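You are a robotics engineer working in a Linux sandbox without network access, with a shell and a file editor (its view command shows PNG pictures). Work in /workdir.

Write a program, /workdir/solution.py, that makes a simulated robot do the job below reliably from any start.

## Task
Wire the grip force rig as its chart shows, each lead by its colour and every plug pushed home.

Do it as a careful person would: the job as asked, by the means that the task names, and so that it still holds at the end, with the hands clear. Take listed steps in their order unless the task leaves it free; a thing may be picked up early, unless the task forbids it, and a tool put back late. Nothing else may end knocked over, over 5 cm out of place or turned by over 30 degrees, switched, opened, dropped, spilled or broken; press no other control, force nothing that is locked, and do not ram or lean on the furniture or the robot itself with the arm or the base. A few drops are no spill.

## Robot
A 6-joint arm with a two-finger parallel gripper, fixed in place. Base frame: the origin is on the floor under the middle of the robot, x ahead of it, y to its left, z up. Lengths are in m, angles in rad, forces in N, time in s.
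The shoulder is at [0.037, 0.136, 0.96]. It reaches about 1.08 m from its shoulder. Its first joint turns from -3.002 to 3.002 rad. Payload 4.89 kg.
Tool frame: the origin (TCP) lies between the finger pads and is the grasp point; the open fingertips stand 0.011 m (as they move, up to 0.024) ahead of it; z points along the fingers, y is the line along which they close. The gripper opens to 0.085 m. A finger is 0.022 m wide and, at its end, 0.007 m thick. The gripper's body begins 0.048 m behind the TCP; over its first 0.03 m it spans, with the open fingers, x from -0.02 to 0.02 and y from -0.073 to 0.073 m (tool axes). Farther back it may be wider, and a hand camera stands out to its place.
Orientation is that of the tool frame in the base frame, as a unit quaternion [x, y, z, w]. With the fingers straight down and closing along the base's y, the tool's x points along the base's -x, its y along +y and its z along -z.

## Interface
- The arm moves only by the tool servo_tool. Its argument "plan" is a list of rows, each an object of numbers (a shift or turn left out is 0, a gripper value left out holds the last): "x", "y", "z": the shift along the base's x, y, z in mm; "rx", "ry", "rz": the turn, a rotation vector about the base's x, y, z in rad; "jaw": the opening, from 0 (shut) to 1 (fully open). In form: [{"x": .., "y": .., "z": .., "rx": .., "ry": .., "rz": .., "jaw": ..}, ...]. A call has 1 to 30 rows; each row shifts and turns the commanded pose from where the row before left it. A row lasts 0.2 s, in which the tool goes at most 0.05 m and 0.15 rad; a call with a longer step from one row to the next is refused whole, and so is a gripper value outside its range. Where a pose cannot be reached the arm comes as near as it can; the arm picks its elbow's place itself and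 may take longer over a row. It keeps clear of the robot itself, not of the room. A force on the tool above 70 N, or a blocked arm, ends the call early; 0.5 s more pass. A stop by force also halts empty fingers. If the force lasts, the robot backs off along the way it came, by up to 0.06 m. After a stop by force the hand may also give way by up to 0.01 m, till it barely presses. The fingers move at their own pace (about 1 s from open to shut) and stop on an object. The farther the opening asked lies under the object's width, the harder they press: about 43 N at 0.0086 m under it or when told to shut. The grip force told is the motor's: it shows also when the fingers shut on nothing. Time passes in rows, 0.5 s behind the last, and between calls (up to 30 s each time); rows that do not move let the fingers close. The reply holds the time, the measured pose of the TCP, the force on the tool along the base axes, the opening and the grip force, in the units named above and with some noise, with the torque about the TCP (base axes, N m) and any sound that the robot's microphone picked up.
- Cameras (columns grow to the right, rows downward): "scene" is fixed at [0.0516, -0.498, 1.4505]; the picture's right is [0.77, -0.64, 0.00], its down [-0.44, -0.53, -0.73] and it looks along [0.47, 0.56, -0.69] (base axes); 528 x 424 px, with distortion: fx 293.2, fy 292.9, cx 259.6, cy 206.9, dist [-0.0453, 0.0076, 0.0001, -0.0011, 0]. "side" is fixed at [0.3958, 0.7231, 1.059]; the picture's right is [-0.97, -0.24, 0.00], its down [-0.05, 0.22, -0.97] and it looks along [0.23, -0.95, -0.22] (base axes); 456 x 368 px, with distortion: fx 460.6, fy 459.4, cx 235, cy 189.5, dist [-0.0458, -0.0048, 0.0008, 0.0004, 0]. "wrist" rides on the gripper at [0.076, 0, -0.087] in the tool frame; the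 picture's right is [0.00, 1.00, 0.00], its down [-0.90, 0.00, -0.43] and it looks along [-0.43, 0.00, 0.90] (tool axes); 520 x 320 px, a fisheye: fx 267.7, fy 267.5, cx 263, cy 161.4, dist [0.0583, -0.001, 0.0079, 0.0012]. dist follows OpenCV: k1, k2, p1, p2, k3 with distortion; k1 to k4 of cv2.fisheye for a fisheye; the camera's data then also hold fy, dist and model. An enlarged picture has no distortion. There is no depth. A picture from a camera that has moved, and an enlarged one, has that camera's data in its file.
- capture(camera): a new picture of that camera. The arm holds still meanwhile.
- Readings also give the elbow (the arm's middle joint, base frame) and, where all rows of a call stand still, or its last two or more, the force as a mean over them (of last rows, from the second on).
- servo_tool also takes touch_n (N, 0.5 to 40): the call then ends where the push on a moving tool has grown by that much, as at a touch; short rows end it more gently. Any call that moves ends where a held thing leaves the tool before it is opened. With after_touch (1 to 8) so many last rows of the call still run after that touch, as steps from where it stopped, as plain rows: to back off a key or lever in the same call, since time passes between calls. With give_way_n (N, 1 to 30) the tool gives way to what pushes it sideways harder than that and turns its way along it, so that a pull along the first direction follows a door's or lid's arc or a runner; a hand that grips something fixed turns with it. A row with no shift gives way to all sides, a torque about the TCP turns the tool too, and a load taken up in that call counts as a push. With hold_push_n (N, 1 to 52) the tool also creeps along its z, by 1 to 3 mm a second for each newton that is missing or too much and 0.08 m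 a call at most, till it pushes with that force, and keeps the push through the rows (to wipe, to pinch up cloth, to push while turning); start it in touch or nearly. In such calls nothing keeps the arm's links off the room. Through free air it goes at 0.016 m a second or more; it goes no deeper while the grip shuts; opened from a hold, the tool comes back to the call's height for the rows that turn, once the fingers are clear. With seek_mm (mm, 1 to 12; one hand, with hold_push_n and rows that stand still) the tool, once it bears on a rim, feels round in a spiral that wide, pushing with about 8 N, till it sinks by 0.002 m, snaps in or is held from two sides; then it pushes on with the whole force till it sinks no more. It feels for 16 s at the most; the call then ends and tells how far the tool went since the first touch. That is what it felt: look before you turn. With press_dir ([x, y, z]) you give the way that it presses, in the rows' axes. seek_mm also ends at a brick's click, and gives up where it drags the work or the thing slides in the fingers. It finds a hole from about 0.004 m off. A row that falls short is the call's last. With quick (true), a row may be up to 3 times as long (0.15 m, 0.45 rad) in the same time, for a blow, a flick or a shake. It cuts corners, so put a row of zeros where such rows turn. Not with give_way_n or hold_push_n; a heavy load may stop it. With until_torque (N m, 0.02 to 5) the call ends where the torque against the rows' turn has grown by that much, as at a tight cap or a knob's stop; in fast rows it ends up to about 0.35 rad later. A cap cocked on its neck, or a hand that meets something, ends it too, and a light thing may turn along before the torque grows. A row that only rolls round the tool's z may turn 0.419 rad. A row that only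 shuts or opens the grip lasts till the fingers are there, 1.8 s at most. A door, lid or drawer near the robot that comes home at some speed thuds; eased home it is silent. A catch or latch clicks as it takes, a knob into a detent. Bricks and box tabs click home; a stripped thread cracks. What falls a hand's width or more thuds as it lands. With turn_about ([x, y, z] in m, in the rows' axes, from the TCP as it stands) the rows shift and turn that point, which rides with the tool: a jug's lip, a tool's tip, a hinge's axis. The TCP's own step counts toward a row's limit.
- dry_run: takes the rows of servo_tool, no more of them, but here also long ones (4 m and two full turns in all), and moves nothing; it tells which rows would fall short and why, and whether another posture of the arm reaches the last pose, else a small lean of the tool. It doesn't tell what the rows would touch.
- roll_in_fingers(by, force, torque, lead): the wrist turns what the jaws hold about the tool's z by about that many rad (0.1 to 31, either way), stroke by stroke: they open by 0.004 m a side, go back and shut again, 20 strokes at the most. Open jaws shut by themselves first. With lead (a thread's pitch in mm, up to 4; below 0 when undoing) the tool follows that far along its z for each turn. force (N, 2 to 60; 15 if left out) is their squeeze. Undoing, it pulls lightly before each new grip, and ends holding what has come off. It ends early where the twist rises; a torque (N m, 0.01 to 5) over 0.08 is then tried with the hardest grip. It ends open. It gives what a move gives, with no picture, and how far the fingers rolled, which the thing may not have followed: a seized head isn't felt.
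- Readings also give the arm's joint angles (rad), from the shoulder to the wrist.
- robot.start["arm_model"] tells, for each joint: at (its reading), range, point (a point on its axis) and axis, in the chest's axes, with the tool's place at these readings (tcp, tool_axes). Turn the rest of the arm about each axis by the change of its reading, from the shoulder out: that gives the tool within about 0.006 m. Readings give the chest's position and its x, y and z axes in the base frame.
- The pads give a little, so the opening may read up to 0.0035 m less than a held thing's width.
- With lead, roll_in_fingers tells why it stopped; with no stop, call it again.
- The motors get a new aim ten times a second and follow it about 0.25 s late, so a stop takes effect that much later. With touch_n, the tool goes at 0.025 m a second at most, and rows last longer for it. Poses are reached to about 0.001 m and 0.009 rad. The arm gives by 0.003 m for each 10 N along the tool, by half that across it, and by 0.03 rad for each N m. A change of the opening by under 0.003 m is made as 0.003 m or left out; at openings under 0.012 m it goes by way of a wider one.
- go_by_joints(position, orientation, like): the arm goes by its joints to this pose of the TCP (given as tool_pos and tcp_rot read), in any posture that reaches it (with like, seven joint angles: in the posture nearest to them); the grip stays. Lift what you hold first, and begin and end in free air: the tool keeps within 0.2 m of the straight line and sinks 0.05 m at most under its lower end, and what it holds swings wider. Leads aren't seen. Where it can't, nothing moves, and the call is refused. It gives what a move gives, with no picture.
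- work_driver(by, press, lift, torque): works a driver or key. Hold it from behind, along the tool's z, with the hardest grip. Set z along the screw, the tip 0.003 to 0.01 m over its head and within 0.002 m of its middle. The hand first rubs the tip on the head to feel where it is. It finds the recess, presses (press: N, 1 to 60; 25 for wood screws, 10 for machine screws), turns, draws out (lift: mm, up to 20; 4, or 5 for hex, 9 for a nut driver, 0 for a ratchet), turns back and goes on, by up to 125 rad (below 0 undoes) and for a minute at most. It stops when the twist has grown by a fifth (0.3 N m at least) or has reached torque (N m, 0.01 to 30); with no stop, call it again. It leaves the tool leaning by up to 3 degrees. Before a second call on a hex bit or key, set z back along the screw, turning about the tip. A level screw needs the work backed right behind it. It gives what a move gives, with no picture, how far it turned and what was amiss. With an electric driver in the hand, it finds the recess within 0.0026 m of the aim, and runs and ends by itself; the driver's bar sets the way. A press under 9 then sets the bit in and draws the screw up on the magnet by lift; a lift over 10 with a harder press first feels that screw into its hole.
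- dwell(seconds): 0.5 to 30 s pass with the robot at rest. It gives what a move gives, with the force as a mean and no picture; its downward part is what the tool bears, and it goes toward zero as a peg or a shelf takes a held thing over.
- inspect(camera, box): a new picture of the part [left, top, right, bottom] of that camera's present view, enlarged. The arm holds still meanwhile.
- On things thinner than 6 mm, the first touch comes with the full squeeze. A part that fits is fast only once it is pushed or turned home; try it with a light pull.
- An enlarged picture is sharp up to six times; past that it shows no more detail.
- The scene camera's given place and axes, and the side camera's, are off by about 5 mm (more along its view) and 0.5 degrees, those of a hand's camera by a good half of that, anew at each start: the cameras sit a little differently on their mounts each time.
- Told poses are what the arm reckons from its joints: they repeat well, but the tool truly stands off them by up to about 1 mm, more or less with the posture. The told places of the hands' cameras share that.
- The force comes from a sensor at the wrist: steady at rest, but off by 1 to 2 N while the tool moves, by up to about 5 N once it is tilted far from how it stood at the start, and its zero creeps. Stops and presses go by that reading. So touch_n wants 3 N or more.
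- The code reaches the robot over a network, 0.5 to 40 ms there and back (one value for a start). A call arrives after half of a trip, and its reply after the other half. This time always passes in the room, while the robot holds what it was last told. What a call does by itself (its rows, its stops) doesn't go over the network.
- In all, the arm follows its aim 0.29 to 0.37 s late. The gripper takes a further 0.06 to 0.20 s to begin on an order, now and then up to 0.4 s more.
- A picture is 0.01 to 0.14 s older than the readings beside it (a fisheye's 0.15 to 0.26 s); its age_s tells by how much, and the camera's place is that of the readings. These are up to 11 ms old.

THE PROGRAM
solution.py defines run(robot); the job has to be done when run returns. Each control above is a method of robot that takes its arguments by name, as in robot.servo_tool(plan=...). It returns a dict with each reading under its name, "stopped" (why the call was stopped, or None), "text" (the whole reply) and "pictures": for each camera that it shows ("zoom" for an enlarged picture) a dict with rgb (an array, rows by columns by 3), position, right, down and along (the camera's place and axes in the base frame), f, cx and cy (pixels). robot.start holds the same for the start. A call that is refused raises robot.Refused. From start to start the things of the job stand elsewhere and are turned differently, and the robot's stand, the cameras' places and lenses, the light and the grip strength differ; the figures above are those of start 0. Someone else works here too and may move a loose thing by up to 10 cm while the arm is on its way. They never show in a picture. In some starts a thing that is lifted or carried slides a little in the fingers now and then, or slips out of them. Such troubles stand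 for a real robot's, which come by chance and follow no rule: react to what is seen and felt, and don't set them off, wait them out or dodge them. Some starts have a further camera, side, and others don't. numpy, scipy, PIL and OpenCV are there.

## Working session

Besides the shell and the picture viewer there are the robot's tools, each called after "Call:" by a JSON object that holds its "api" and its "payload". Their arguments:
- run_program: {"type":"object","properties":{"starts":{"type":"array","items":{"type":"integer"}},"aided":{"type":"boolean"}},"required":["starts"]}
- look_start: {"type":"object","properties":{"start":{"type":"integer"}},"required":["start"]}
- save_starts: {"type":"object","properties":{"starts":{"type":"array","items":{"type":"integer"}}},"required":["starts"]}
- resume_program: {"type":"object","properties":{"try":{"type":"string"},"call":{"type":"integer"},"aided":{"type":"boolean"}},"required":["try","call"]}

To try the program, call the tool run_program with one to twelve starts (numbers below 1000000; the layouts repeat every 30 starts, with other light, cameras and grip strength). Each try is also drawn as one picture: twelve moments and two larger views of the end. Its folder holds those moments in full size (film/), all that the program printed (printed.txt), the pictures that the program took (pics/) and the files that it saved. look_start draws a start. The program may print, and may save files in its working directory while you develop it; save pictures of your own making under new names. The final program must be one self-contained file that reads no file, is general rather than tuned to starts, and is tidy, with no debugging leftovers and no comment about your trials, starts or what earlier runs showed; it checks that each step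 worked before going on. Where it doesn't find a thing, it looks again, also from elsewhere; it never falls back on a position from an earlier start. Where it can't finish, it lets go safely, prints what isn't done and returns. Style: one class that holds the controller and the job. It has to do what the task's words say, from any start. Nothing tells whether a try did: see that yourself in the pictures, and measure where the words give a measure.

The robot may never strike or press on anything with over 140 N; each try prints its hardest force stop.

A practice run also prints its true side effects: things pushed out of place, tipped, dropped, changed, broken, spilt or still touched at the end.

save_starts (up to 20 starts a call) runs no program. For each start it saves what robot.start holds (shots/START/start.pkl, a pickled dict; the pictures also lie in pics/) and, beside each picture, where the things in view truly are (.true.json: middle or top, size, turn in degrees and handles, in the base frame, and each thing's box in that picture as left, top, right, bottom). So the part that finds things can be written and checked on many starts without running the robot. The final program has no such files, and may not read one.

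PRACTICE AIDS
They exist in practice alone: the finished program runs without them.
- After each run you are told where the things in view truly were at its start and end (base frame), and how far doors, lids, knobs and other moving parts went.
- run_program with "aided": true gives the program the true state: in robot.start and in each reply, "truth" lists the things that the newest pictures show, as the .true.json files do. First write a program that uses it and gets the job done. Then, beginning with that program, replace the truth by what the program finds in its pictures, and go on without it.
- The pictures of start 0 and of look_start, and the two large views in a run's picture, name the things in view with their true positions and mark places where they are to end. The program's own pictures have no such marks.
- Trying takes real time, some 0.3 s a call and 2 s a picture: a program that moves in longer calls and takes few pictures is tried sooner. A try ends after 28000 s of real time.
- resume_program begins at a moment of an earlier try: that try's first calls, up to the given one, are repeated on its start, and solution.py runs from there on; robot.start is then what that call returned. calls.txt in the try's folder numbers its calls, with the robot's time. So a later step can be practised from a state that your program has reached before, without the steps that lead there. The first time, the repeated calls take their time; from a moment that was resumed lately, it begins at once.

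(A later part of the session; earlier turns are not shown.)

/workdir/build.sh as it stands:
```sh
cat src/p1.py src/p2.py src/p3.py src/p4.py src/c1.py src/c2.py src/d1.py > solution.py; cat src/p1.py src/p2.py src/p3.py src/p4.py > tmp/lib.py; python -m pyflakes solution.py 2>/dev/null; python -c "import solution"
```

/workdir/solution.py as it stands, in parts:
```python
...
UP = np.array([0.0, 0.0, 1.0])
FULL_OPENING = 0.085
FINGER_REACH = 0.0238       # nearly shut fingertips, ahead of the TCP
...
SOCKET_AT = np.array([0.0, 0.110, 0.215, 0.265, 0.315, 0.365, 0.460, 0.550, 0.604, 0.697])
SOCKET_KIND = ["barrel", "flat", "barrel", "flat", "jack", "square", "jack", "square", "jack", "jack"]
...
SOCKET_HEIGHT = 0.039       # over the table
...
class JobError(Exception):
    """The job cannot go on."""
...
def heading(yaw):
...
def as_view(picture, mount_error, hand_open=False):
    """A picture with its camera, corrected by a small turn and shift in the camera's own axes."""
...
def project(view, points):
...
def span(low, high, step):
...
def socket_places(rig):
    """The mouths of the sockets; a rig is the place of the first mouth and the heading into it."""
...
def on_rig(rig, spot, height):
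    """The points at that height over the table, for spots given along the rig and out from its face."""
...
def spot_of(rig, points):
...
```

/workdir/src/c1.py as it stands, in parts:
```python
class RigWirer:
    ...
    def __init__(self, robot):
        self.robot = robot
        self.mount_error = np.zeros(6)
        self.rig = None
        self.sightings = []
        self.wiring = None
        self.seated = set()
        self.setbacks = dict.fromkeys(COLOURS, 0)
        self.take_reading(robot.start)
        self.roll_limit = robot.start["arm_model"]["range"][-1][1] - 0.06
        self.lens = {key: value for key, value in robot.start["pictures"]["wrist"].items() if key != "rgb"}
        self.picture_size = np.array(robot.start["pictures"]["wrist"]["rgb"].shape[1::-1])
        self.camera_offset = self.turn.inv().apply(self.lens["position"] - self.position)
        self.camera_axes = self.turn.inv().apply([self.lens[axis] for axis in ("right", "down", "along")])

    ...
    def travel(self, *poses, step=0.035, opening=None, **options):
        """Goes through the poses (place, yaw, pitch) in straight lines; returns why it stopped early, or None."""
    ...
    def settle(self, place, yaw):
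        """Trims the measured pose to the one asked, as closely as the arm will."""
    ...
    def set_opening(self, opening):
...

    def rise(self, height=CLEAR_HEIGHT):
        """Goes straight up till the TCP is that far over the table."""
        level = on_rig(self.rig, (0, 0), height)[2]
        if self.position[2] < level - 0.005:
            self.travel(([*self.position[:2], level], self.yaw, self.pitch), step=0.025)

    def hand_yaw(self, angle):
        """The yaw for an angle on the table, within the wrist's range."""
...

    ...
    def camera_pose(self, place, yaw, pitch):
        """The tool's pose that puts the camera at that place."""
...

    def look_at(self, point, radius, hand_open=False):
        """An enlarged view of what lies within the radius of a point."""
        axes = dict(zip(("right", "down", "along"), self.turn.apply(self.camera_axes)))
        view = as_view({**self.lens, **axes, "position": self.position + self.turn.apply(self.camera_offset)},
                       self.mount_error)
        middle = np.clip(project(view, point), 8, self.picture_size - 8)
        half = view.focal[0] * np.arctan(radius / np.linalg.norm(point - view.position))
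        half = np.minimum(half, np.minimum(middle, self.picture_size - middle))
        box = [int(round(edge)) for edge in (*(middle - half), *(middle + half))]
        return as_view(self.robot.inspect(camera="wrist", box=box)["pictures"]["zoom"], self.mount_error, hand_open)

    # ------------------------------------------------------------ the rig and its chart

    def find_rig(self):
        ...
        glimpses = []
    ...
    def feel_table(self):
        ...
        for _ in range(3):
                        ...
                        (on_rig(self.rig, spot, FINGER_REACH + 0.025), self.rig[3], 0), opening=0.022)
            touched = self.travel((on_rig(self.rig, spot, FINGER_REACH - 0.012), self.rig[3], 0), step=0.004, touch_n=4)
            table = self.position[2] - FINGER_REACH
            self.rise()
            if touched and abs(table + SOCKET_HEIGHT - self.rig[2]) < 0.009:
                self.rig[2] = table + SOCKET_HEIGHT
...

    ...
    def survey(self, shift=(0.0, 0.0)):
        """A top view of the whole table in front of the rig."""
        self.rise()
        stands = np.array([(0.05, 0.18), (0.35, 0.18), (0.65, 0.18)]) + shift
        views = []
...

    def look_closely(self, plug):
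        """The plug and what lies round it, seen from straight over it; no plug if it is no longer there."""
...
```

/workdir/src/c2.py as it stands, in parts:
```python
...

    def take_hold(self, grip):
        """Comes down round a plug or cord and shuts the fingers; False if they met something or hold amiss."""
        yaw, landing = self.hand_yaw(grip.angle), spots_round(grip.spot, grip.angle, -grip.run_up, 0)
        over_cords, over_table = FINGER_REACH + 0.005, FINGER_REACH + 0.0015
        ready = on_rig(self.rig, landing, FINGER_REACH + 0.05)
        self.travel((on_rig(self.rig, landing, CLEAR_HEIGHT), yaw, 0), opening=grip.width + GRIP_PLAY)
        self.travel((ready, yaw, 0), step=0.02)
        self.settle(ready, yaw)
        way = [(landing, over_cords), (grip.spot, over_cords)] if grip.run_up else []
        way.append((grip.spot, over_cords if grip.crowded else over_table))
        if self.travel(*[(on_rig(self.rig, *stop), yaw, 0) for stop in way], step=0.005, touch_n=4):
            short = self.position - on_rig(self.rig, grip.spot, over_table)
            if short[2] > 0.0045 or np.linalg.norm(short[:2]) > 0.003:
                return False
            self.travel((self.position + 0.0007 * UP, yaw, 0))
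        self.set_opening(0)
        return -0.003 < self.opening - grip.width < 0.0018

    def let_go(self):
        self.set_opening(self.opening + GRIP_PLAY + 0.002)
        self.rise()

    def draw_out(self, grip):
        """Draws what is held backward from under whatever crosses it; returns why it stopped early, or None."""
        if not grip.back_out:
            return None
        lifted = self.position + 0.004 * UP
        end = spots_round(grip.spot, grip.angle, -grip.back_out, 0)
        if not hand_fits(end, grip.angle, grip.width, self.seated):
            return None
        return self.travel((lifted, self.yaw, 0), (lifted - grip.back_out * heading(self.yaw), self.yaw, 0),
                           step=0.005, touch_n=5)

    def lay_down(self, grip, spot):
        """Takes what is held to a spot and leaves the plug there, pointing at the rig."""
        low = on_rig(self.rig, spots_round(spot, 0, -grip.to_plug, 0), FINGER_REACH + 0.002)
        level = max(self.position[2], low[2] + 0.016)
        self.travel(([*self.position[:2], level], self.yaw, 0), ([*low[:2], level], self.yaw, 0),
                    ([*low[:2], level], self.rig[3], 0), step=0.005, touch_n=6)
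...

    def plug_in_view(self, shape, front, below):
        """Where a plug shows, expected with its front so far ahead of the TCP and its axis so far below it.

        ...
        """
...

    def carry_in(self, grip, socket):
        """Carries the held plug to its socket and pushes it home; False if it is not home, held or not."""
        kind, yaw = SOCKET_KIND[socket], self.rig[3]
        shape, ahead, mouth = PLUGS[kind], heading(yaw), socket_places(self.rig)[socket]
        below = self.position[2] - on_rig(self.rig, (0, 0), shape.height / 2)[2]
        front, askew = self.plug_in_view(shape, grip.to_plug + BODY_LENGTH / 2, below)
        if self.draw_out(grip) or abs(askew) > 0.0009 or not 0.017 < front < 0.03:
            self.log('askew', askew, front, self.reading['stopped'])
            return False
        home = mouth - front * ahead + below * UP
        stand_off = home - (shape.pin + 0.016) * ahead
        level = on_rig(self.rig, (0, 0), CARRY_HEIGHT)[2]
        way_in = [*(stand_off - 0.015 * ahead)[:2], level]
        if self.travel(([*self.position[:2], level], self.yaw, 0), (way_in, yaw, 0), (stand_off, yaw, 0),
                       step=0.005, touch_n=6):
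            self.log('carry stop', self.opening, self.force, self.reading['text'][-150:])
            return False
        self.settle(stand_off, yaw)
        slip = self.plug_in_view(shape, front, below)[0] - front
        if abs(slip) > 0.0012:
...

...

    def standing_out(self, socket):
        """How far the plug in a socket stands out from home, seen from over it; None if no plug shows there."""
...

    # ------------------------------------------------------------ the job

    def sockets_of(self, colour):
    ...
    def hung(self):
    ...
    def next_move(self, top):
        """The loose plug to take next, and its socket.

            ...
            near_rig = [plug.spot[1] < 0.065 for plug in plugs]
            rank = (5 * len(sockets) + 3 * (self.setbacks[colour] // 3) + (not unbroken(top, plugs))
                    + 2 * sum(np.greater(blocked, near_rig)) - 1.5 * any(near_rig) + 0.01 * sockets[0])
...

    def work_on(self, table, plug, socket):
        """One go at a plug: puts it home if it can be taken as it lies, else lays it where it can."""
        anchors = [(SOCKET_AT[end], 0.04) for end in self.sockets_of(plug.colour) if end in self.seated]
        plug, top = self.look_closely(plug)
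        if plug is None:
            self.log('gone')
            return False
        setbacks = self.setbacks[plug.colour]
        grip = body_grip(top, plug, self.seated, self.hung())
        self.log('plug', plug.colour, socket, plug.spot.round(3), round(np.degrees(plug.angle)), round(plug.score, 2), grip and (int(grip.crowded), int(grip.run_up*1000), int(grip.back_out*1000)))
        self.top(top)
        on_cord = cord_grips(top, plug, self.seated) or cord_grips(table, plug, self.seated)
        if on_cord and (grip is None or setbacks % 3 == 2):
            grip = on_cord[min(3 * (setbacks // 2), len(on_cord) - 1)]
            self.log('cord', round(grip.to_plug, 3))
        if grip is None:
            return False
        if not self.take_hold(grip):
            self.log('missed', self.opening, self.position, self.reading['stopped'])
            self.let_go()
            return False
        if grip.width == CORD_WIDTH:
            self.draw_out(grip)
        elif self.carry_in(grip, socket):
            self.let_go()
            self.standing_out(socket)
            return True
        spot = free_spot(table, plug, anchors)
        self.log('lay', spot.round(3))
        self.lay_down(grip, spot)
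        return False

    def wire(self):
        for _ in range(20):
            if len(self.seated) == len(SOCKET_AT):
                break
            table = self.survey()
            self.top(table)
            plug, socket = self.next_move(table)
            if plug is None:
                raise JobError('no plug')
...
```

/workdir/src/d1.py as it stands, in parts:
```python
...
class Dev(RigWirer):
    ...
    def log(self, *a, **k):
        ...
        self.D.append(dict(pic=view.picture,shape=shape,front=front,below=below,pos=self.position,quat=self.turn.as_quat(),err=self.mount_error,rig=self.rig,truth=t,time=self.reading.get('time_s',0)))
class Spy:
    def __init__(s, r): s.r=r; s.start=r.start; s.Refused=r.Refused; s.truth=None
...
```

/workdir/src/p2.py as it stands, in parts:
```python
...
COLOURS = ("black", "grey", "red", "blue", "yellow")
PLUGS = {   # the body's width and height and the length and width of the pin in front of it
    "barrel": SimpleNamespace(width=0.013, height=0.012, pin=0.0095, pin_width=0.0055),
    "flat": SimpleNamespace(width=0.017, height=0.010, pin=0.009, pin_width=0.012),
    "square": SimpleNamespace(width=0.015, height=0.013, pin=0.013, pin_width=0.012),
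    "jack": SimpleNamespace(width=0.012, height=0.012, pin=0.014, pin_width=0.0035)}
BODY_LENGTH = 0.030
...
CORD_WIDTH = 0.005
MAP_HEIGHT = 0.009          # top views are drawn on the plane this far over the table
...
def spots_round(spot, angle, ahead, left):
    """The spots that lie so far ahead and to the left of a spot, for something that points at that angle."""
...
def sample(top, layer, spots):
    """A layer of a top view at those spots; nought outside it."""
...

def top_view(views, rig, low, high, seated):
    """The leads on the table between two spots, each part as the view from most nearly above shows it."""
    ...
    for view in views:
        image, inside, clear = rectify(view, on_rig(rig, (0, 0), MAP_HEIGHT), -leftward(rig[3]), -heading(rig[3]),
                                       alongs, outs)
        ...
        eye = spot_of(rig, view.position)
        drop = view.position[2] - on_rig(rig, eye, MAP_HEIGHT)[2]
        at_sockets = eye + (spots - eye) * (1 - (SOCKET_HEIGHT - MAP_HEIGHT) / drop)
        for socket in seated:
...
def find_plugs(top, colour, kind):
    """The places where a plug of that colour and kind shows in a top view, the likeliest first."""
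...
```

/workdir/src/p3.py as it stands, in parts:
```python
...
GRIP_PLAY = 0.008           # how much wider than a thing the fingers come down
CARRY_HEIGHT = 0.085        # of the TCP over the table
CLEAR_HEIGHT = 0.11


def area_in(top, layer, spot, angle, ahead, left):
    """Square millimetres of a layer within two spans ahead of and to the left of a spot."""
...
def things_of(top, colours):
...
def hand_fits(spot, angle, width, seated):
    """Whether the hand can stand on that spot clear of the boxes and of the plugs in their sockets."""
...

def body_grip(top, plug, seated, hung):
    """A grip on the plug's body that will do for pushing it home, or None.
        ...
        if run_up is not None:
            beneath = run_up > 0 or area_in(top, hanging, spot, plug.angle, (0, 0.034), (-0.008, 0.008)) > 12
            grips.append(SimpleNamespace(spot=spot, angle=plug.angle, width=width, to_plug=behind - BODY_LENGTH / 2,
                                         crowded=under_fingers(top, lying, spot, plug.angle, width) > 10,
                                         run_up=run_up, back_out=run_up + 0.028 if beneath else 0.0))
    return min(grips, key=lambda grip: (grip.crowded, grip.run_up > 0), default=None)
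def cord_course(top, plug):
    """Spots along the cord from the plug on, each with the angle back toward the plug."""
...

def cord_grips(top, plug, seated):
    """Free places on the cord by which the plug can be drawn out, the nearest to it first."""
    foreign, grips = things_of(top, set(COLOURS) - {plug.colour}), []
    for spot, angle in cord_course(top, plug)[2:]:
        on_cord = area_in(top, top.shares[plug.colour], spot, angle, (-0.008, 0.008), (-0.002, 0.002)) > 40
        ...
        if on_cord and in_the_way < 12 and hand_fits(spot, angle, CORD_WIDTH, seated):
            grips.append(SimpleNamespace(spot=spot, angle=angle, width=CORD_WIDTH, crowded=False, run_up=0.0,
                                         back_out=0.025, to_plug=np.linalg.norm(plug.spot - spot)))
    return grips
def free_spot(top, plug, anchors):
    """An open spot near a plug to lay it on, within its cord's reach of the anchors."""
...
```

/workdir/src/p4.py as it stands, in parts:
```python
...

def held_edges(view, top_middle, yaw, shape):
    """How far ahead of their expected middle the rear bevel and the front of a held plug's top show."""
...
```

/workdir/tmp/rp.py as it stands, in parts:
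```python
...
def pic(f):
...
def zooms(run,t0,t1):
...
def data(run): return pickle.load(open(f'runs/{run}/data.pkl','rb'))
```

View /workdir/tmp/a.png

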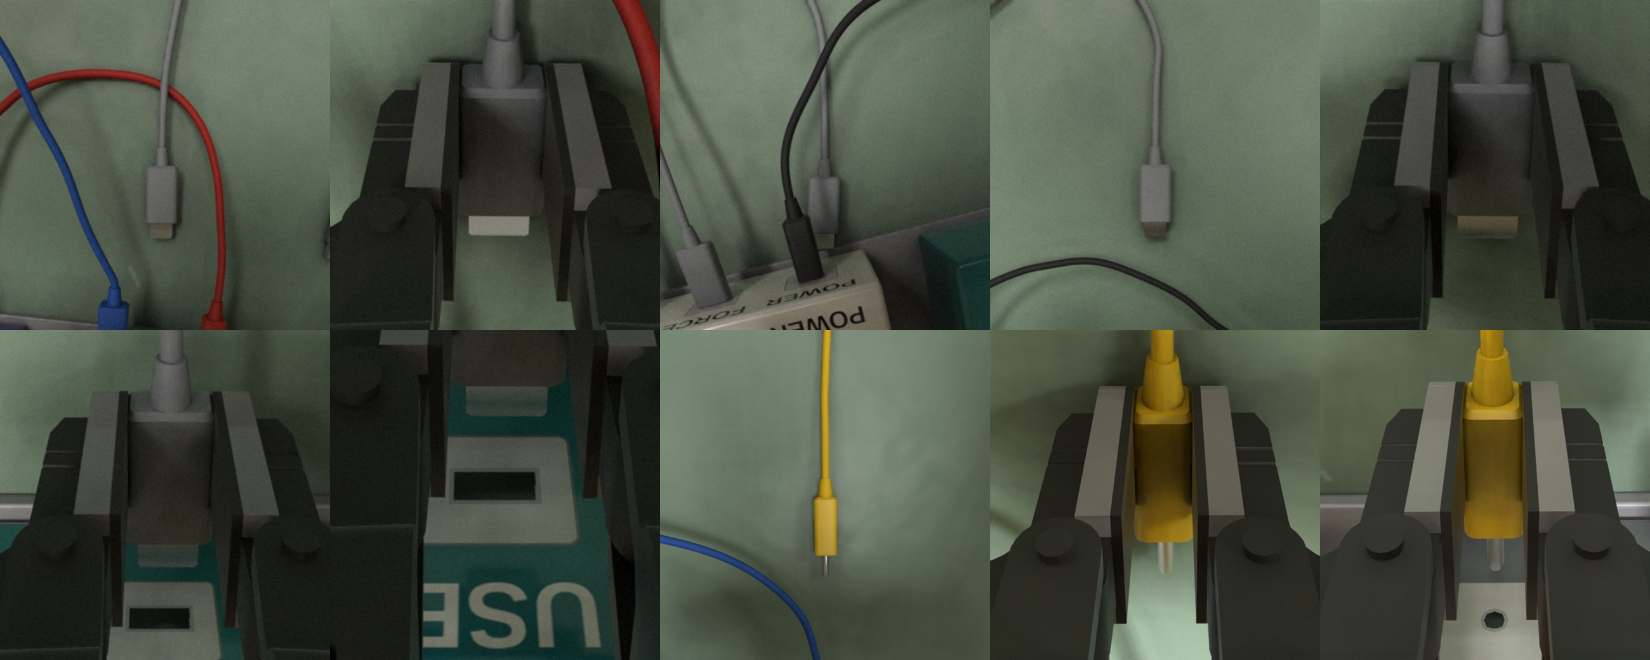

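```bash
cd /workdir && cat > tmp/t13.py <<'E'
from rp import *
np.set_printoptions(precision=1)
S=[d for d in data('012_start0') if 'pic' in d and d['below']<0.05]
for d in S[-12:]:
    R=Rotation.from_quat(d['quat']); p=d['pic']; a=R.inv().apply(p['along'])
    print(round(d['time']),R.inv().apply(p['position']-d['pos'])*1000,round(np.degrees(np.arctan2(-a[0],a[2])),2),round(p['f']),round(p['age_s'],2),round(d['front']*1e3,1),round(d['below']*1e3,1),d['err']*1000 if d is S[-1] else '')
E
python tmp/t13.py; grep see runs/012_start0/log.txt | grep -v 'see 20.0 ' | tail -12
```

```text
421 [ 76.8   0.4 -87.1] 25.44 1050 0.15 21.0 19.5 
464 [ 77.    0.5 -87. ] 25.5 1030 0.17 20.5 19.5 
499 [ 77.2   0.7 -87.2] 25.49 1030 0.15 20.5 19.6 
518 [ 77.2   1.  -87.3] 25.43 1036 0.17 21.1 19.6 
569 [ 77.6   0.3 -87.2] 25.51 1019 0.18 20.5 18.7 
585 [ 77.    0.9 -87.2] 25.5 1019 0.16 20.6 18.7 
632 [ 76.8   1.  -87. ] 25.54 1040 0.17 20.5 19.8 
650 [ 77.    0.8 -87.2] 25.5 1041 0.18 20.0 19.8 
703 [ 75.7   0.9 -87.2] 25.45 1028 0.17 20.5 18.8 
720 [ 77.3   0.8 -87.1] 25.46 1034 0.18 21.7 18.8 
757 [ 76.4   1.1 -87.3] 25.47 1038 0.18 20.5 18.9 
774 [ 77.2   0.5 -87. ] 25.47 1030 0.15 20.4 18.9 [ 2.   1.9 -3.4  3.1 -1.8  1.8]
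411   see 20.5 19.5: -13.0 L28.7 0.3 0.4 [-6.0, -0.5, 19.2, 90]
421   see 21.0 19.5: -13.8 L28.5 0.5 0.3 [-6.4, 0.1, 19.1, 90]
464   see 20.5 19.5: -13.3 L28.6 0.5 2.2 [-8.3, -0.6, 18.7, 90]
499   see 20.5 19.6: -12.9 L28.5 0.5 2.3 [-8.3, -0.7, 18.8, 90]
518   see 21.1 19.6: -13.6 L28.5 0.6 2.1 [-8.6, -0.0, 19.6, 90]
569   see 20.5 18.7: -13.4 L28.6 0.8 2.3 [-8.9, -0.1, 17.9, 90]
585   see 20.6 18.7: -12.9 L28.5 0.9 1.9 [-8.4, 0.1, 18.6, 90]
632   see 20.5 19.8: -14.0 L28.6 1.1 1.2 [-7.2, -0.3, 19.5, 90]
703   see 20.5 18.8: -12.3 L28.6 1.1 1.2 [-8.2, 0.2, 18.5, 90]
720   see 21.7 18.8: -15.2 L28.6 1.1 1.2 [-8.0, -0.5, 18.6, 90]
757   see 20.5 18.9: -13.6 L28.6 0.7 1.0 [-7.3, 0.2, 18.6, 90]
774   see 20.4 18.9: -14.4 L28.4 0.9 1.0 [-7.3, -0.1, 18.6, 90]
```

```bash
cd /workdir && python - <<'E'
def sub(f,*pairs):
    s=open(f).read()
    for a,b in zip(pairs[::2],pairs[1::2]):
        assert a in s,(f,a)
        s=s.replace(a,b)
    open(f,'w').write(s)
open('tmp/ed.py','w').write('''def sub(f,*pairs):
    s=open(f).read()
    for a,b in zip(pairs[::2],pairs[1::2]):
        assert a in s,(f,a)
        s=s.replace(a,b)
    open(f,'w').write(s)
def cut(f,a,b,new):
    s=open(f).read(); i=s.index(a); j=s.index(b,i) if b else len(s)
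    open(f,'w').write(s[:i]+new+s[j:])
''')
import sys;sys.path.insert(0,'tmp')
from ed import *
cut('src/c1.py','    def rise(','    def hand_yaw','''    def creep(self, *stops, limit=4):
        """Goes slowly through the stops (place, yaw) with the fingers down, and no further than a light touch."""
        return self.travel(*[(place, yaw, 0) for place, yaw in stops], step=0.005, touch_n=limit)

    def above(self, height):
        """The point straight over or under the TCP at that height over the table."""
        return on_rig(self.rig, spot_of(self.rig, self.position), height)

    def rise(self):
        """Goes straight up out of the cords' reach; a cord that has caught on the hand is given slack and shed."""
        for out, swing in ((0.0, 0.0), (0.16, 0.0), (0.0, 1.2), (0.0, -1.2), (0.12, 0.0)):
            if self.position[2] > self.above(FREE_HEIGHT - 0.005)[2] or not self.creep((self.above(FREE_HEIGHT), self.yaw)):
                return
            self.log('HOOKED', self.position, self.force)
            along = spot_of(self.rig, self.position)[0]
            self.creep((self.above(CLEAR_HEIGHT), self.yaw),
                       (on_rig(self.rig, (along, out), CLEAR_HEIGHT), self.rig[3] + swing), limit=7)
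        raise JobError("a cord is caught on the hand")

''')
cut('src/c1.py','    def look_at(','    # ------------------------------------------------------------ the rig and','''    def look_at(self, point, radius, hand_open=False):
        """An enlarged view of what lies within the radius of a point, placed by the arm's own reading."""
        eye = {"position": self.position + self.turn.apply(self.camera_offset)}
        axes = dict(zip(("right", "down", "along"), self.turn.apply(self.camera_axes)))
        view = as_view({**self.lens, **axes, **eye}, self.mount_error)
        middle = np.clip(project(view, point), 8, self.picture_size - 8)
        half = view.focal[0] * np.arctan(radius / np.linalg.norm(point - view.position))
        half = np.minimum(half, np.minimum(middle, self.picture_size - middle))
        box = [int(round(edge)) for edge in (*(middle - half), *(middle + half))]
        picture = self.robot.inspect(camera="wrist", box=box)["pictures"]["zoom"]
        return as_view({**picture, **eye}, self.mount_error, hand_open)

''')
sub('src/c1.py','''            touched = self.travel((on_rig(self.rig, spot, FINGER_REACH - 0.012), self.rig[3], 0), step=0.004, touch_n=4)
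''','''            touched = self.creep((on_rig(self.rig, spot, FINGER_REACH - 0.012), self.rig[3]))
''','''        self.rise()
        stands =''','''        stands =''','dict.fromkeys(COLOURS, 0)','{colour: [] for colour in COLOURS}')
sub('src/p3.py','''CLEAR_HEIGHT = 0.11
''','''CLEAR_HEIGHT = 0.11         # the fingers pass over the boxes
FREE_HEIGHT = 0.21          # no plugged cord reaches the hand
''','''            beneath = run_up > 0 or area_in(top, hanging, spot, plug.angle, (0, 0.034), (-0.008, 0.008)) > 12
''','''            over_front = min(area_in(top, hanging, spot, plug.angle, (0, 0.034), side)
                             for side in ((width / 2 + 0.002, width / 2 + 0.007), (-width / 2 - 0.007, -width / 2 - 0.002)))
            further = 0.028 * (run_up > 0 or over_front > 10)
            further *= way_back_is_free(top, hanging, spot, plug.angle, width, run_up, run_up + further, seated)
''','''back_out=run_up + 0.028 if beneath else 0.0))''','''back_out=run_up + further))''',
'''def body_grip(''','''def way_back_is_free(top, hanging, spot, angle, width, start, end, seated):
    half = (width + GRIP_PLAY) / 2 + 0.009
    return (hand_fits(spots_round(spot, angle, -end, 0), angle, width, seated)
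            and area_in(top, hanging, spot, angle, (-end - 0.015, -start), (-half, half)) < 12)


def body_grip(''','''def cord_grips(top, plug, seated):''','''def cord_grips(top, plug, seated, hung):''',
'''    for spot, angle in cord_course(top, plug)[2:]:''','''    hanging = things_of(top, hung - {plug.colour})
    for spot, angle in cord_course(top, plug)[2:]:''',
'''            grips.append(SimpleNamespace(spot=spot, angle=angle, width=CORD_WIDTH, crowded=False, run_up=0.0,
                                         back_out=0.025,''','''            back_out = 0.03 * way_back_is_free(top, hanging, spot, angle, CORD_WIDTH, 0, 0.03, seated)
            grips.append(SimpleNamespace(spot=spot, angle=angle, width=CORD_WIDTH, crowded=False, run_up=0.0,
                                         back_out=back_out,''')
sub('src/p2.py','def top_view(views, rig, low, high, seated):','def top_view(views, rig, low, high, seated, height=MAP_HEIGHT):',
'on_rig(rig, (0, 0), MAP_HEIGHT)','on_rig(rig, (0, 0), height)','on_rig(rig, eye, MAP_HEIGHT)','on_rig(rig, eye, height)','(SOCKET_HEIGHT - MAP_HEIGHT)','(SOCKET_HEIGHT - height)')
sub('src/p4.py','''def held_edges(''','''def standing_out(view, rig, socket, colour):
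    """How far a plug stands out from its socket, in a view from over it; None if no plug of that colour is there."""
    shape, mouth = PLUGS[SOCKET_KIND[socket]], np.array([SOCKET_AT[socket], 0.0])
    top = top_view([view], rig, mouth - 0.05, mouth + (0.05, 0.085), (), SOCKET_HEIGHT + shape.height / 2 - 0.001)
    share, flank = top.shares[colour], shape.width / 2 - 0.001
    outs = span(0.018, 0.048, 0.0002)
    flanks = sample(top, share, spots_round(mouth, 0, -outs[:, None], np.array([-flank, flank])))
    flanks = cv2.blur(flanks.mean(axis=1, keepdims=True), (1, 5)).ravel()
    if area_in(top, share, mouth, 0, (-0.038, -0.02), (-0.002, 0.002)) < 50 or flanks[:35].mean() < 0.3:
        return None
    return outs[35 + np.argmax(flanks[35:] < flanks[:35].mean() / 2)] - BODY_LENGTH


def held_edges(''')
cut('src/c2.py','    def take_hold(','    def plug_in_view','''    def take_hold(self, grip):
        """Comes down round a plug or cord and shuts the fingers; False if they met something or hold amiss."""
        yaw, landing = self.hand_yaw(grip.angle), spots_round(grip.spot, grip.angle, -grip.run_up, 0)
        over_cords, over_table = FINGER_REACH + 0.005, FINGER_REACH + 0.0015
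        ready = on_rig(self.rig, landing, FINGER_REACH + 0.05)
        self.travel((on_rig(self.rig, landing, CLEAR_HEIGHT), yaw, 0), opening=grip.width + GRIP_PLAY)
        self.travel((ready, yaw, 0), step=0.02)
        self.settle(ready, yaw)
        way = [(landing, over_cords), (grip.spot, over_cords)] if grip.run_up else []
        way.append((grip.spot, over_cords if grip.crowded else over_table))
        if self.creep(*[(on_rig(self.rig, *stop), yaw) for stop in way]):
            short = self.position - on_rig(self.rig, grip.spot, over_table)
            if short[2] > 0.0045 or np.linalg.norm(short[:2]) > 0.003:
                return False
            self.travel((self.position + 0.0007 * UP, yaw, 0))
        self.set_opening(0)
        return -0.003 < self.opening - grip.width < 0.0018

    def let_go(self, back_out=0.0):
        self.set_opening(self.opening + GRIP_PLAY + 0.002)
        self.back_away(back_out)
        self.rise()

    def back_away(self, distance):
        """Goes backward, low, from under whatever crosses the plug; returns why it stopped early, or None."""
        lifted = self.position + 0.004 * UP
        return distance and self.creep((lifted, self.yaw), (lifted - distance * heading(self.yaw), self.yaw), limit=5)

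    def lay_down(self, grip, spot):
        """Takes what is held to a spot and leaves the plug there, pointing at the rig."""
        over = on_rig(self.rig, spots_round(spot, 0, -grip.to_plug, 0), CARRY_HEIGHT)
        if self.opening > 0.002:
            self.creep((self.above(CARRY_HEIGHT), self.yaw), (over, self.rig[3]), limit=6)
        if self.opening > 0.002:
            self.creep((self.above(FINGER_REACH + 0.002), self.yaw))
        self.let_go()

''')
cut('src/c2.py','    def carry_in(','        self.settle(stand_off','''    def carry_in(self, grip, socket):
        """Carries the held plug to its socket and pushes it home; False if it is not home, held or not."""
        kind, yaw = SOCKET_KIND[socket], self.rig[3]
        shape, ahead, mouth = PLUGS[kind], heading(yaw), socket_places(self.rig)[socket]
        below = self.position[2] - self.above(shape.height / 2)[2]
        if self.back_away(grip.back_out):
            self.log('back stop', self.opening, self.force)
            return False
        front, askew = self.plug_in_view(shape, grip.to_plug + BODY_LENGTH / 2, below)
        if not (-0.0014 < askew < 0.0009 and 0.017 < front < 0.03):
            self.log('askew', askew, front)
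            return False
        home = mouth - front * ahead + below * UP
        stand_off = home - (shape.pin + 0.016) * ahead
        way_in = on_rig(self.rig, spot_of(self.rig, stand_off - 0.015 * ahead), CARRY_HEIGHT)
        if self.creep((self.above(CARRY_HEIGHT), self.yaw), (way_in, yaw), (stand_off, yaw), limit=6):
            self.log('carry stop', self.opening, self.force, self.reading['stopped'][:100])
            return False
''')
cut('src/c2.py','    def standing_out(','    # ------------------------------------------------------------ the job','''    def check_sockets(self):
        """How far the plug in each socket stands out from home; None where its plug does not show."""
        stands = {}
        for group in ((0,), (1,), (2, 3), (4, 5), (6,), (7, 8), (9,)):
            spot = (SOCKET_AT[list(group)].mean(), 0.035)
            self.travel(self.camera_pose(on_rig(self.rig, spot, 0.3), self.rig[3], -0.15), opening=FULL_OPENING)
            view = self.look_at(on_rig(self.rig, spot, SOCKET_HEIGHT), 0.075, hand_open=True)
            self.D.append(dict(check=view.picture, group=group, rig=self.rig, err=self.mount_error))
            stands.update({socket: standing_out(view, self.rig, socket, self.wiring[socket]) for socket in group})
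        return stands

''')
sub('src/c2.py','3 * (self.setbacks[colour] // 3)','3 * (len(self.setbacks[colour]) // 3)')
cut('src/c2.py','    def work_on(',None,'''    def work_on(self, table, plug, socket):
        """One go at a plug: puts it home if it can be taken as it lies, else lays it where it can.

        Returns the setback that was met, or None if the plug is home.
        """
        anchors = [(SOCKET_AT[end], 0.04) for end in self.sockets_of(plug.colour) if end in self.seated]
        setbacks = self.setbacks[plug.colour]
        plug, top = self.look_closely(plug)
        if plug is None:
            return "moved away"
        grip = body_grip(top, plug, self.seated, self.hung())
        self.log('plug', plug.colour, socket, plug.spot.round(3), round(np.degrees(plug.angle)), round(plug.score, 2), grip and (int(grip.crowded), int(grip.run_up*1000), int(grip.back_out*1000)))
        self.top(top)
        if grip is None or setbacks[-2:] == ["missed"] * 2:
            grips = (cord_grips(top, plug, self.seated, self.hung())
                     or cord_grips(table, plug, self.seated, self.hung()))
            if not grips:
                return "out of reach"
            grip = grips[4 * setbacks.count("cord missed") % len(grips)]
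            self.log('cord', round(grip.to_plug, 3), grip.back_out)
        elif setbacks[-1:] == ["missed"]:
            grip.crowded = True
        by_cord = grip.width == CORD_WIDTH
        if not self.take_hold(grip):
            self.log('missed', self.opening, self.position, bool(self.reading['stopped']))
            self.let_go(grip.run_up)
            return "cord missed" if by_cord else "missed"
        if by_cord:
            self.back_away(grip.back_out)
        elif self.carry_in(grip, socket):
            self.let_go()
            return None
        spot = free_spot(table, plug, anchors)
        self.log('lay', spot.round(3))
        self.lay_down(grip, spot)
        return "laid elsewhere"

    def wire(self):
        for _ in range(22):
            if len(self.seated) == len(SOCKET_AT):
                break
            table = self.survey()
            self.top(table)
            plug, socket = self.next_move(table)
            if plug is None:
                raise JobError('no plug')
            setback = self.work_on(table, plug, socket)
            if setback:
                self.log('SETBACK', setback)
                self.setbacks[plug.colour].append(setback)
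            else:
                self.seated.add(socket)
                self.setbacks[plug.colour].clear()
        self.log('check', [None if v is None else round(v * 1000, 1) for v in self.check_sockets().values()])
''')
sub('src/d1.py','''class Spy:''','''    stops = ''
    def servo(self, rows, **o):
        r = super().servo(rows, **o)
        for l in self.reading['text'].split('\\n'):
            if l.startswith('stops so far') and l != self.stops: self.stops = l; self.log('FORCE', l, o, self.position)
            if l.startswith('heard') and l != 'heard: snap': self.log(l)
        return r
class Spy:''')
E
sh build.sh
cat > tmp/t11.py <<'E'
from rp import *
run='010_start0';D=data(run);S=[d for d in D if 'tag' in d];rig,err=S[0]['rig'],S[0]['err']
Z=zooms(run,422,441); seated={0,2,3,4,5,6,7};H={'black','red','blue','grey'}
top=top_view([as_view(pic(f),err) for f in Z[-4:-1]],rig,(-0.15,0),(0.85,0.32),seated)
p=find_plugs(top,'grey','flat')[0];print(body_grip(top,p,seated,H),cord_grips(top,p,seated,H)[0])
print([standing_out(as_view(pic(Z[-3]),err),rig,k,c) for k,c in ((3,'grey'),(4,'red'),(5,'blue'))])
E
python tmp/t11.py; python - <<'E'
import re,builtins,ast
src=open('/workdir/solution.py').read();import solution
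t=ast.parse(src);names={n.id for n in ast.walk(t) if isinstance(n,ast.Name) and isinstance(n.ctx,ast.Load)}
st={n.id for n in ast.walk(t) if isinstance(n,ast.Name) and isinstance(n.ctx,ast.Store)}|{a.arg for a in ast.walk(t) if isinstance(a,ast.arg)}
print('undefined',names-st-set(dir(solution))-set(dir(builtins)))
print('attrs',{a for a in re.findall(r'self\.(\w+)',src) if not hasattr(solution.Dev,a) and not re.search(r'self\.%s(, self\.\w+)*(, \w+)? = '%a,src)})
E
```

```text
namespace(spot=array([0.161, 0.09 ]), angle=np.float64(0.4188790204786391), width=0.017, to_plug=0.005500000000000001, crowded=np.False_, run_up=np.float64(0.035), back_out=np.float64(0.063)) namespace(spot=array([0.173, 0.121]), angle=np.float64(0.3688790204786391), width=0.005, crowded=False, run_up=0.0, back_out=np.float64(0.03), to_plug=np.float64(0.038920567781468636))
[np.float64(-0.0011999999999999997), np.float64(0.0016000000000000042), np.float64(0.0020000000000000018)]
undefined set()
attrs set()
```

```bash
cd /workdir && ls && cat build.sh && wc -l src/* && cat src/p1*
```

```text
build.sh
pics
runs
shots
solution.py
src
start0
tmp
cat src/p1.py src/p2.py src/p3.py src/p4.py src/c1.py src/c2.py src/d1.py > solution.py; cat src/p1.py src/p2.py src/p3.py src/p4.py > tmp/lib.py; python -m pyflakes solution.py 2>/dev/null; python -c "import solution"
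  201 src/c1.py
  213 src/c2.py
   42 src/d1.py
  259 src/p1.py
  138 src/p2.py
  128 src/p3.py
   34 src/p4.py
 1015 total
"""Wires the grip force rig: reads the chart, finds sockets and plugs, and pushes each plug home."""
from functools import lru_cache
from itertools import product
from types import SimpleNamespace

import cv2
import numpy as np
from numpy.lib.stride_tricks import sliding_window_view
from scipy.ndimage import map_coordinates
from scipy.optimize import least_squares
from scipy.spatial.transform import Rotation

UP = np.array([0.0, 0.0, 1.0])
FULL_OPENING = 0.085
FINGER_REACH = 0.0238       # nearly shut fingertips, ahead of the TCP
FINGER_WIDTH = 0.022

# The rig, from its left end as the robot faces it.
SOCKET_AT = np.array([0.0, 0.110, 0.215, 0.265, 0.315, 0.365, 0.460, 0.550, 0.604, 0.697])
SOCKET_KIND = ["barrel", "flat", "barrel", "flat", "jack", "square", "jack", "square", "jack", "jack"]
HOLE_SIZE = {"barrel": (0.0066, 0.0066), "flat": (0.0134, 0.0057), "square": (0.0132, 0.0091),
             "jack": (0.0046, 0.0046)}
SOCKET_HEIGHT = 0.039       # over the table
BOX_HEIGHT = 0.072
RAIL_OUT = 0.009            # the rail under the boxes stands out this far
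MARKER_AT = np.array([0.110, 0.460, 0.697])     # the teal, purple and orange boxes
MARKER_HUE = ((156, 200, 0.38), (245, 300, 0.25), (14, 36, 0.68))   # hue range and least saturation


class JobError(Exception):
    """The job cannot go on."""


# ---------------------------------------------------------------- geometry

def heading(yaw):
    return np.array([np.cos(yaw), np.sin(yaw), 0.0])


def leftward(yaw):
    return np.array([-np.sin(yaw), np.cos(yaw), 0.0])


def wrap(angle):
    return (angle + np.pi) % (2 * np.pi) - np.pi


def hand_turn(yaw, pitch=0.0):
    """Fingers down and closing across the heading; a positive pitch swings them toward the heading."""
    return Rotation.from_euler("ZY", [yaw, np.pi - pitch])


def servo_row(shift=(0, 0, 0), twist=(0, 0, 0), opening=None):
    row = dict(zip(("x", "y", "z", "rx", "ry", "rz"), map(float, [*np.multiply(shift, 1000), *twist])))
    return row if opening is None else {**row, "jaw": float(min(opening / FULL_OPENING, 1))}


def as_view(picture, mount_error, hand_open=False):
    """A picture with its camera, corrected by a small turn and shift in the camera's own axes."""
    axes = np.array([picture["right"], picture["down"], picture["along"]], float)
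    return SimpleNamespace(
        picture=picture, rgb=picture.get("rgb"), hand_open=hand_open,
        axes=Rotation.from_rotvec(mount_error[:3]).as_matrix() @ axes,
        position=np.asarray(picture["position"], float) + mount_error[3:] @ axes,
        focal=np.array([picture["f"], picture.get("fy", picture["f"])]),
        centre=np.array([picture["cx"], picture["cy"]]),
        fisheye=np.asarray(picture["dist"]) if picture.get("model") == "fisheye" else None)


def project(view, points):
    local = (np.asarray(points) - view.position) @ view.axes.T
    if view.fisheye is None:
        return view.centre + view.focal * local[..., :2] / np.maximum(local[..., 2:], 1e-6)
    radius = np.linalg.norm(local[..., :2], axis=-1, keepdims=True) + 1e-12
    angle = np.arctan2(radius, local[..., 2:])
    bent = angle * np.polyval([*view.fisheye[::-1], 1.0], angle ** 2)
    return view.centre + view.focal * local[..., :2] / radius * bent


def rectify(view, origin, u_axis, v_axis, us, vs):
    """The picture as it falls on a plane (columns us, rows vs), and where that is seen clear of the hand."""
    points = origin + us[None, :, None] * u_axis + vs[:, None, None] * v_axis
    pixels = project(view, points).astype(np.float32)
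    image = cv2.remap(view.rgb.astype(np.float32), pixels[..., 0], pixels[..., 1], cv2.INTER_LINEAR,
                      borderMode=cv2.BORDER_REPLICATE)
    height, width = view.rgb.shape[:2]
    inside = np.all((pixels >= 0) & (pixels <= [width - 1, height - 1]), axis=-1)
    local = (points - view.position) @ view.axes.T
    return image, inside, local[..., 1] < 0.06 * local[..., 2]


def span(low, high, step):
    return low + step * np.arange(int(round((high - low) / step)) + 1)


# ---------------------------------------------------------------- the rig and its chart

def marker_rows(rgb, strictness):
    """Pixel places of teal, purple and orange patches that stand in one row, the longest row first."""
    unlettered = cv2.morphologyEx(cv2.GaussianBlur(rgb, (0, 0), 0.7), cv2.MORPH_OPEN, np.ones((9, 9), np.uint8))
    hsv = cv2.cvtColor(unlettered.astype(np.float32) / 255, cv2.COLOR_RGB2HSV)
    patches = []
    for low, high, saturation in MARKER_HUE:
        mask = (hsv[..., 0] > low) & (hsv[..., 0] < high) & (hsv[..., 2] > 0.1)
        mask &= hsv[..., 1] > strictness * saturation
        mask = cv2.morphologyEx(mask.astype(np.uint8), cv2.MORPH_CLOSE, np.ones((7, 7), np.uint8))
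        mask = cv2.morphologyEx(mask, cv2.MORPH_OPEN, np.ones((5, 5), np.uint8))
        hulls = [cv2.convexHull(c) for c in cv2.findContours(mask, cv2.RETR_EXTERNAL, cv2.CHAIN_APPROX_NONE)[0]]
        found = []
        for hull in sorted(hulls, key=cv2.contourArea, reverse=True)[:4]:
            m = cv2.moments(hull)
            found.append(SimpleNamespace(at=np.array([m["m10"], m["m01"]]) / m["m00"], size=np.sqrt(m["m00"]),
                                         outline=hull[:, 0].astype(float)))
        patches.append(found)
    rows = []
    for row in product(*patches):
        line, inner = row[2].at - row[0].at, row[1].at - row[0].at
        length = np.linalg.norm(line)
        share = inner @ line / length ** 2
        if (0.42 < share < 0.75 and np.linalg.norm(inner - share * line) < 0.07 * length
                and all(0.07 < patch.size / length < 0.24 for patch in row)):
            rows.append((length, row))
    return [row for _, row in sorted(rows, key=lambda entry: -entry[0])]


def any_marker_rows(rgb):
    return marker_rows(rgb, 1.0)[:2] + marker_rows(rgb, 0.6)[:2]


def socket_places(rig):
    """The mouths of the sockets; a rig is the place of the first mouth and the heading into it."""
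    return rig[:3] - SOCKET_AT[:, None] * leftward(rig[3])


def on_rig(rig, spot, height):
    """The points at that height over the table, for spots given along the rig and out from its face."""
    spot = np.asarray(spot, float)
    return (rig[:3] - spot[..., :1] * leftward(rig[3]) - spot[..., 1:] * heading(rig[3])
            + (height - SOCKET_HEIGHT) * UP)


def spot_of(rig, points):
    return (rig[:3] - points) @ np.array([leftward(rig[3]), heading(rig[3])]).T


def rig_from_markers(sightings):
    """The rig's rough place from views of its three coloured boxes."""
    def misfit(rig):
        middles = rig[:3] - MARKER_AT[:, None] * leftward(rig[3]) + 0.03 * heading(rig[3]) + 0.003 * UP
        return np.ravel([project(view, middles) - [patch.at for patch in row] for view, row in sightings])

    view = sightings[0][0]
    yaw = np.arctan2(view.axes[2, 1], view.axes[2, 0])
    guess = view.position + 0.4 * view.axes[2] - 0.2 * UP + 0.35 * leftward(yaw)
    fit = least_squares(misfit, [*guess, yaw])
    return fit.x if abs(fit.fun).max() < 12 else None


def hole_template(kind, step):
    us, vs = np.meshgrid(span(-0.0105, 0.0105, step), span(-0.009, 0.009, step))
    width, height = HOLE_SIZE[kind]
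    if kind in ("barrel", "jack"):
        hole = np.hypot(us, vs) < width / 2
    else:
        hole = (abs(us) < width / 2) & (abs(vs) < height / 2)
    return cv2.GaussianBlur((~hole).astype(np.float32), (0, 0), 0.0005 / step)


def hole_scores(view, mouth, yaw, kind, reach, step):
    """How well a hole of that kind fits at each shift (rightward, downward) from the expected mouth."""
    image, inside, clear = rectify(view, mouth, -leftward(yaw), -UP, span(-reach - 0.0105, reach + 0.0105, step),
                                   span(-reach - 0.009, reach + 0.009, step))
    template = hole_template(kind, step)
    scores = cv2.matchTemplate(image.mean(axis=2), template, cv2.TM_CCOEFF_NORMED)
    hidden = cv2.matchTemplate((~(inside & clear)).astype(np.float32), np.ones_like(template), cv2.TM_CCORR)
    return np.where(hidden > 0.5, 0.0, scores)


def hole_middle(view, mouth, yaw, kind, slack=0.0015):
    """The middle of the dark hole near that mouth, on the face's plane; None if no such hole shows."""
    step = 0.0001
    width, height = HOLE_SIZE[kind]
    us = span(-width / 2 - slack - 0.001, width / 2 + slack + 0.001, step)
    vs = span(-height / 2 - slack - 0.001, height / 2 + slack + 0.001, step)
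    image, inside, _ = rectify(view, mouth, -leftward(yaw), -UP, us, vs)
    grey = cv2.GaussianBlur(image.mean(axis=2), (0, 0), 1.5)
    dark, light = np.percentile(grey, [4, 75])
    count, _, stats, middles = cv2.connectedComponentsWithStats((grey < 0.6 * dark + 0.4 * light).astype(np.uint8))
    if not inside.all() or light < 1.5 * dark:
        return None
    for (left, top, wide, high, _), (column, row) in zip(stats[1:count], middles[1:count]):
        framed = left > 0 and top > 0 and left + wide < len(us) and top + high < len(vs)
        if framed and abs(wide * step - width) < 0.0014 and abs(high * step - height) < 0.0014:
            return mouth - (us[0] + column * step) * leftward(yaw) - (vs[0] + row * step) * UP
    return None


def sight_sockets(view, rig, reach):
    """The pixel of each socket that shows, by its number."""
    step = 0.0005
    mouths = socket_places(rig)
    scores = np.array([hole_scores(view, mouth, rig[3], kind, reach, step)
                       for mouth, kind in zip(mouths, SOCKET_KIND)])
    loose = np.ones((9, 13), np.uint8)
    agreed = sum(cv2.dilate(np.maximum(score, 0) ** 3, loose) for score in scores.astype(np.float32))
    agreed = cv2.GaussianBlur(agreed, (0, 0), 2)
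    near = cv2.dilate((agreed == agreed.max()).astype(np.uint8), loose, iterations=2)
    pixels = {}
    for number, score in enumerate(scores * near):
        if score.max() > 0.6:
            row, column = np.unravel_index(score.argmax(), score.shape)
            rough = mouths[number] - (column * step - reach) * leftward(rig[3]) - (row * step - reach) * UP
            middle = hole_middle(view, rough, rig[3], SOCKET_KIND[number])
            if middle is not None:
                pixels[number] = project(view, middle)
    return pixels


def fit_rig(sightings, rig, height_doubt=0.1):
    """The rig's place and the hand camera's mounting error that best explain all sightings of sockets."""
    def misfit(values):
        mouths = socket_places(values[:4])
        parts = [(values[:4] - rig) / [0.1, 0.1, height_doubt, 0.2], values[4:7] / 0.01, values[7:] / 0.004]
        for picture, pixels in sightings:
            view, seen = as_view(picture, values[4:]), mouths[list(pixels)]
            metres = np.linalg.norm(seen - view.position, axis=1, keepdims=True) / view.focal
            parts.append(((project(view, seen) - list(pixels.values())) * metres).ravel() / 0.0003)
        return np.concatenate(parts)

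    fit = least_squares(misfit, [*rig, *np.zeros(6)], loss="soft_l1", x_scale=0.001)
    return fit.x[:4], fit.x[4:], 0.0003 * np.sqrt(np.mean(fit.fun[10:] ** 2))


def ink_colour(ratio):
    """The lead colour that a printed patch stands for, from its ratio to the paper."""
    red, green, blue = ratio
    if max(ratio) > 1.6 * min(ratio) and max(ratio) > 0.45:
        return "blue" if blue > red else "yellow" if green > 0.6 * red else "red"
    return "black" if np.mean(ratio) < 0.45 else "grey"


def chart_wiring(rgb, row):
    """The colour of the plug drawn under each socket, from left to right; None if the chart is not legible."""
    teal, _, orange = row
    along = orange.at - teal.at
    below = np.array([-along[1], along[0]]) / np.linalg.norm(along)
    feet = [patch.at + below * np.percentile((patch.outline - patch.at) @ below, 100) for patch in (teal, orange)]
    shares = np.linspace(-0.34, 1.1, 720)[:, None]
    sizes = teal.size + shares * (orange.size - teal.size)
    lines = np.array([feet[0] + shares * (feet[1] - feet[0]) + below * sizes * depth
                      for depth in (0.12, 0.15, 0.18)], np.float32)
    strip = cv2.remap(rgb.astype(np.float32), lines[..., 0], lines[..., 1], cv2.INTER_LINEAR).mean(axis=0)
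    ratio = strip / np.percentile(strip, 75, axis=0)
    edges = np.flatnonzero(np.diff((ratio.min(axis=1) < 0.82).astype(int), prepend=0, append=0)).reshape(-1, 2)
    runs = [(first, last) for first, last in edges if first > 0 and last < len(strip) and 8 < last - first < 32]
    wiring = [ink_colour(np.median(ratio[first + 3:last - 3], axis=0)) for first, last in runs]
    if len(wiring) != len(SOCKET_AT) or any(wiring.count(colour) != 2 for colour in wiring):
        return None
    return wiring
```

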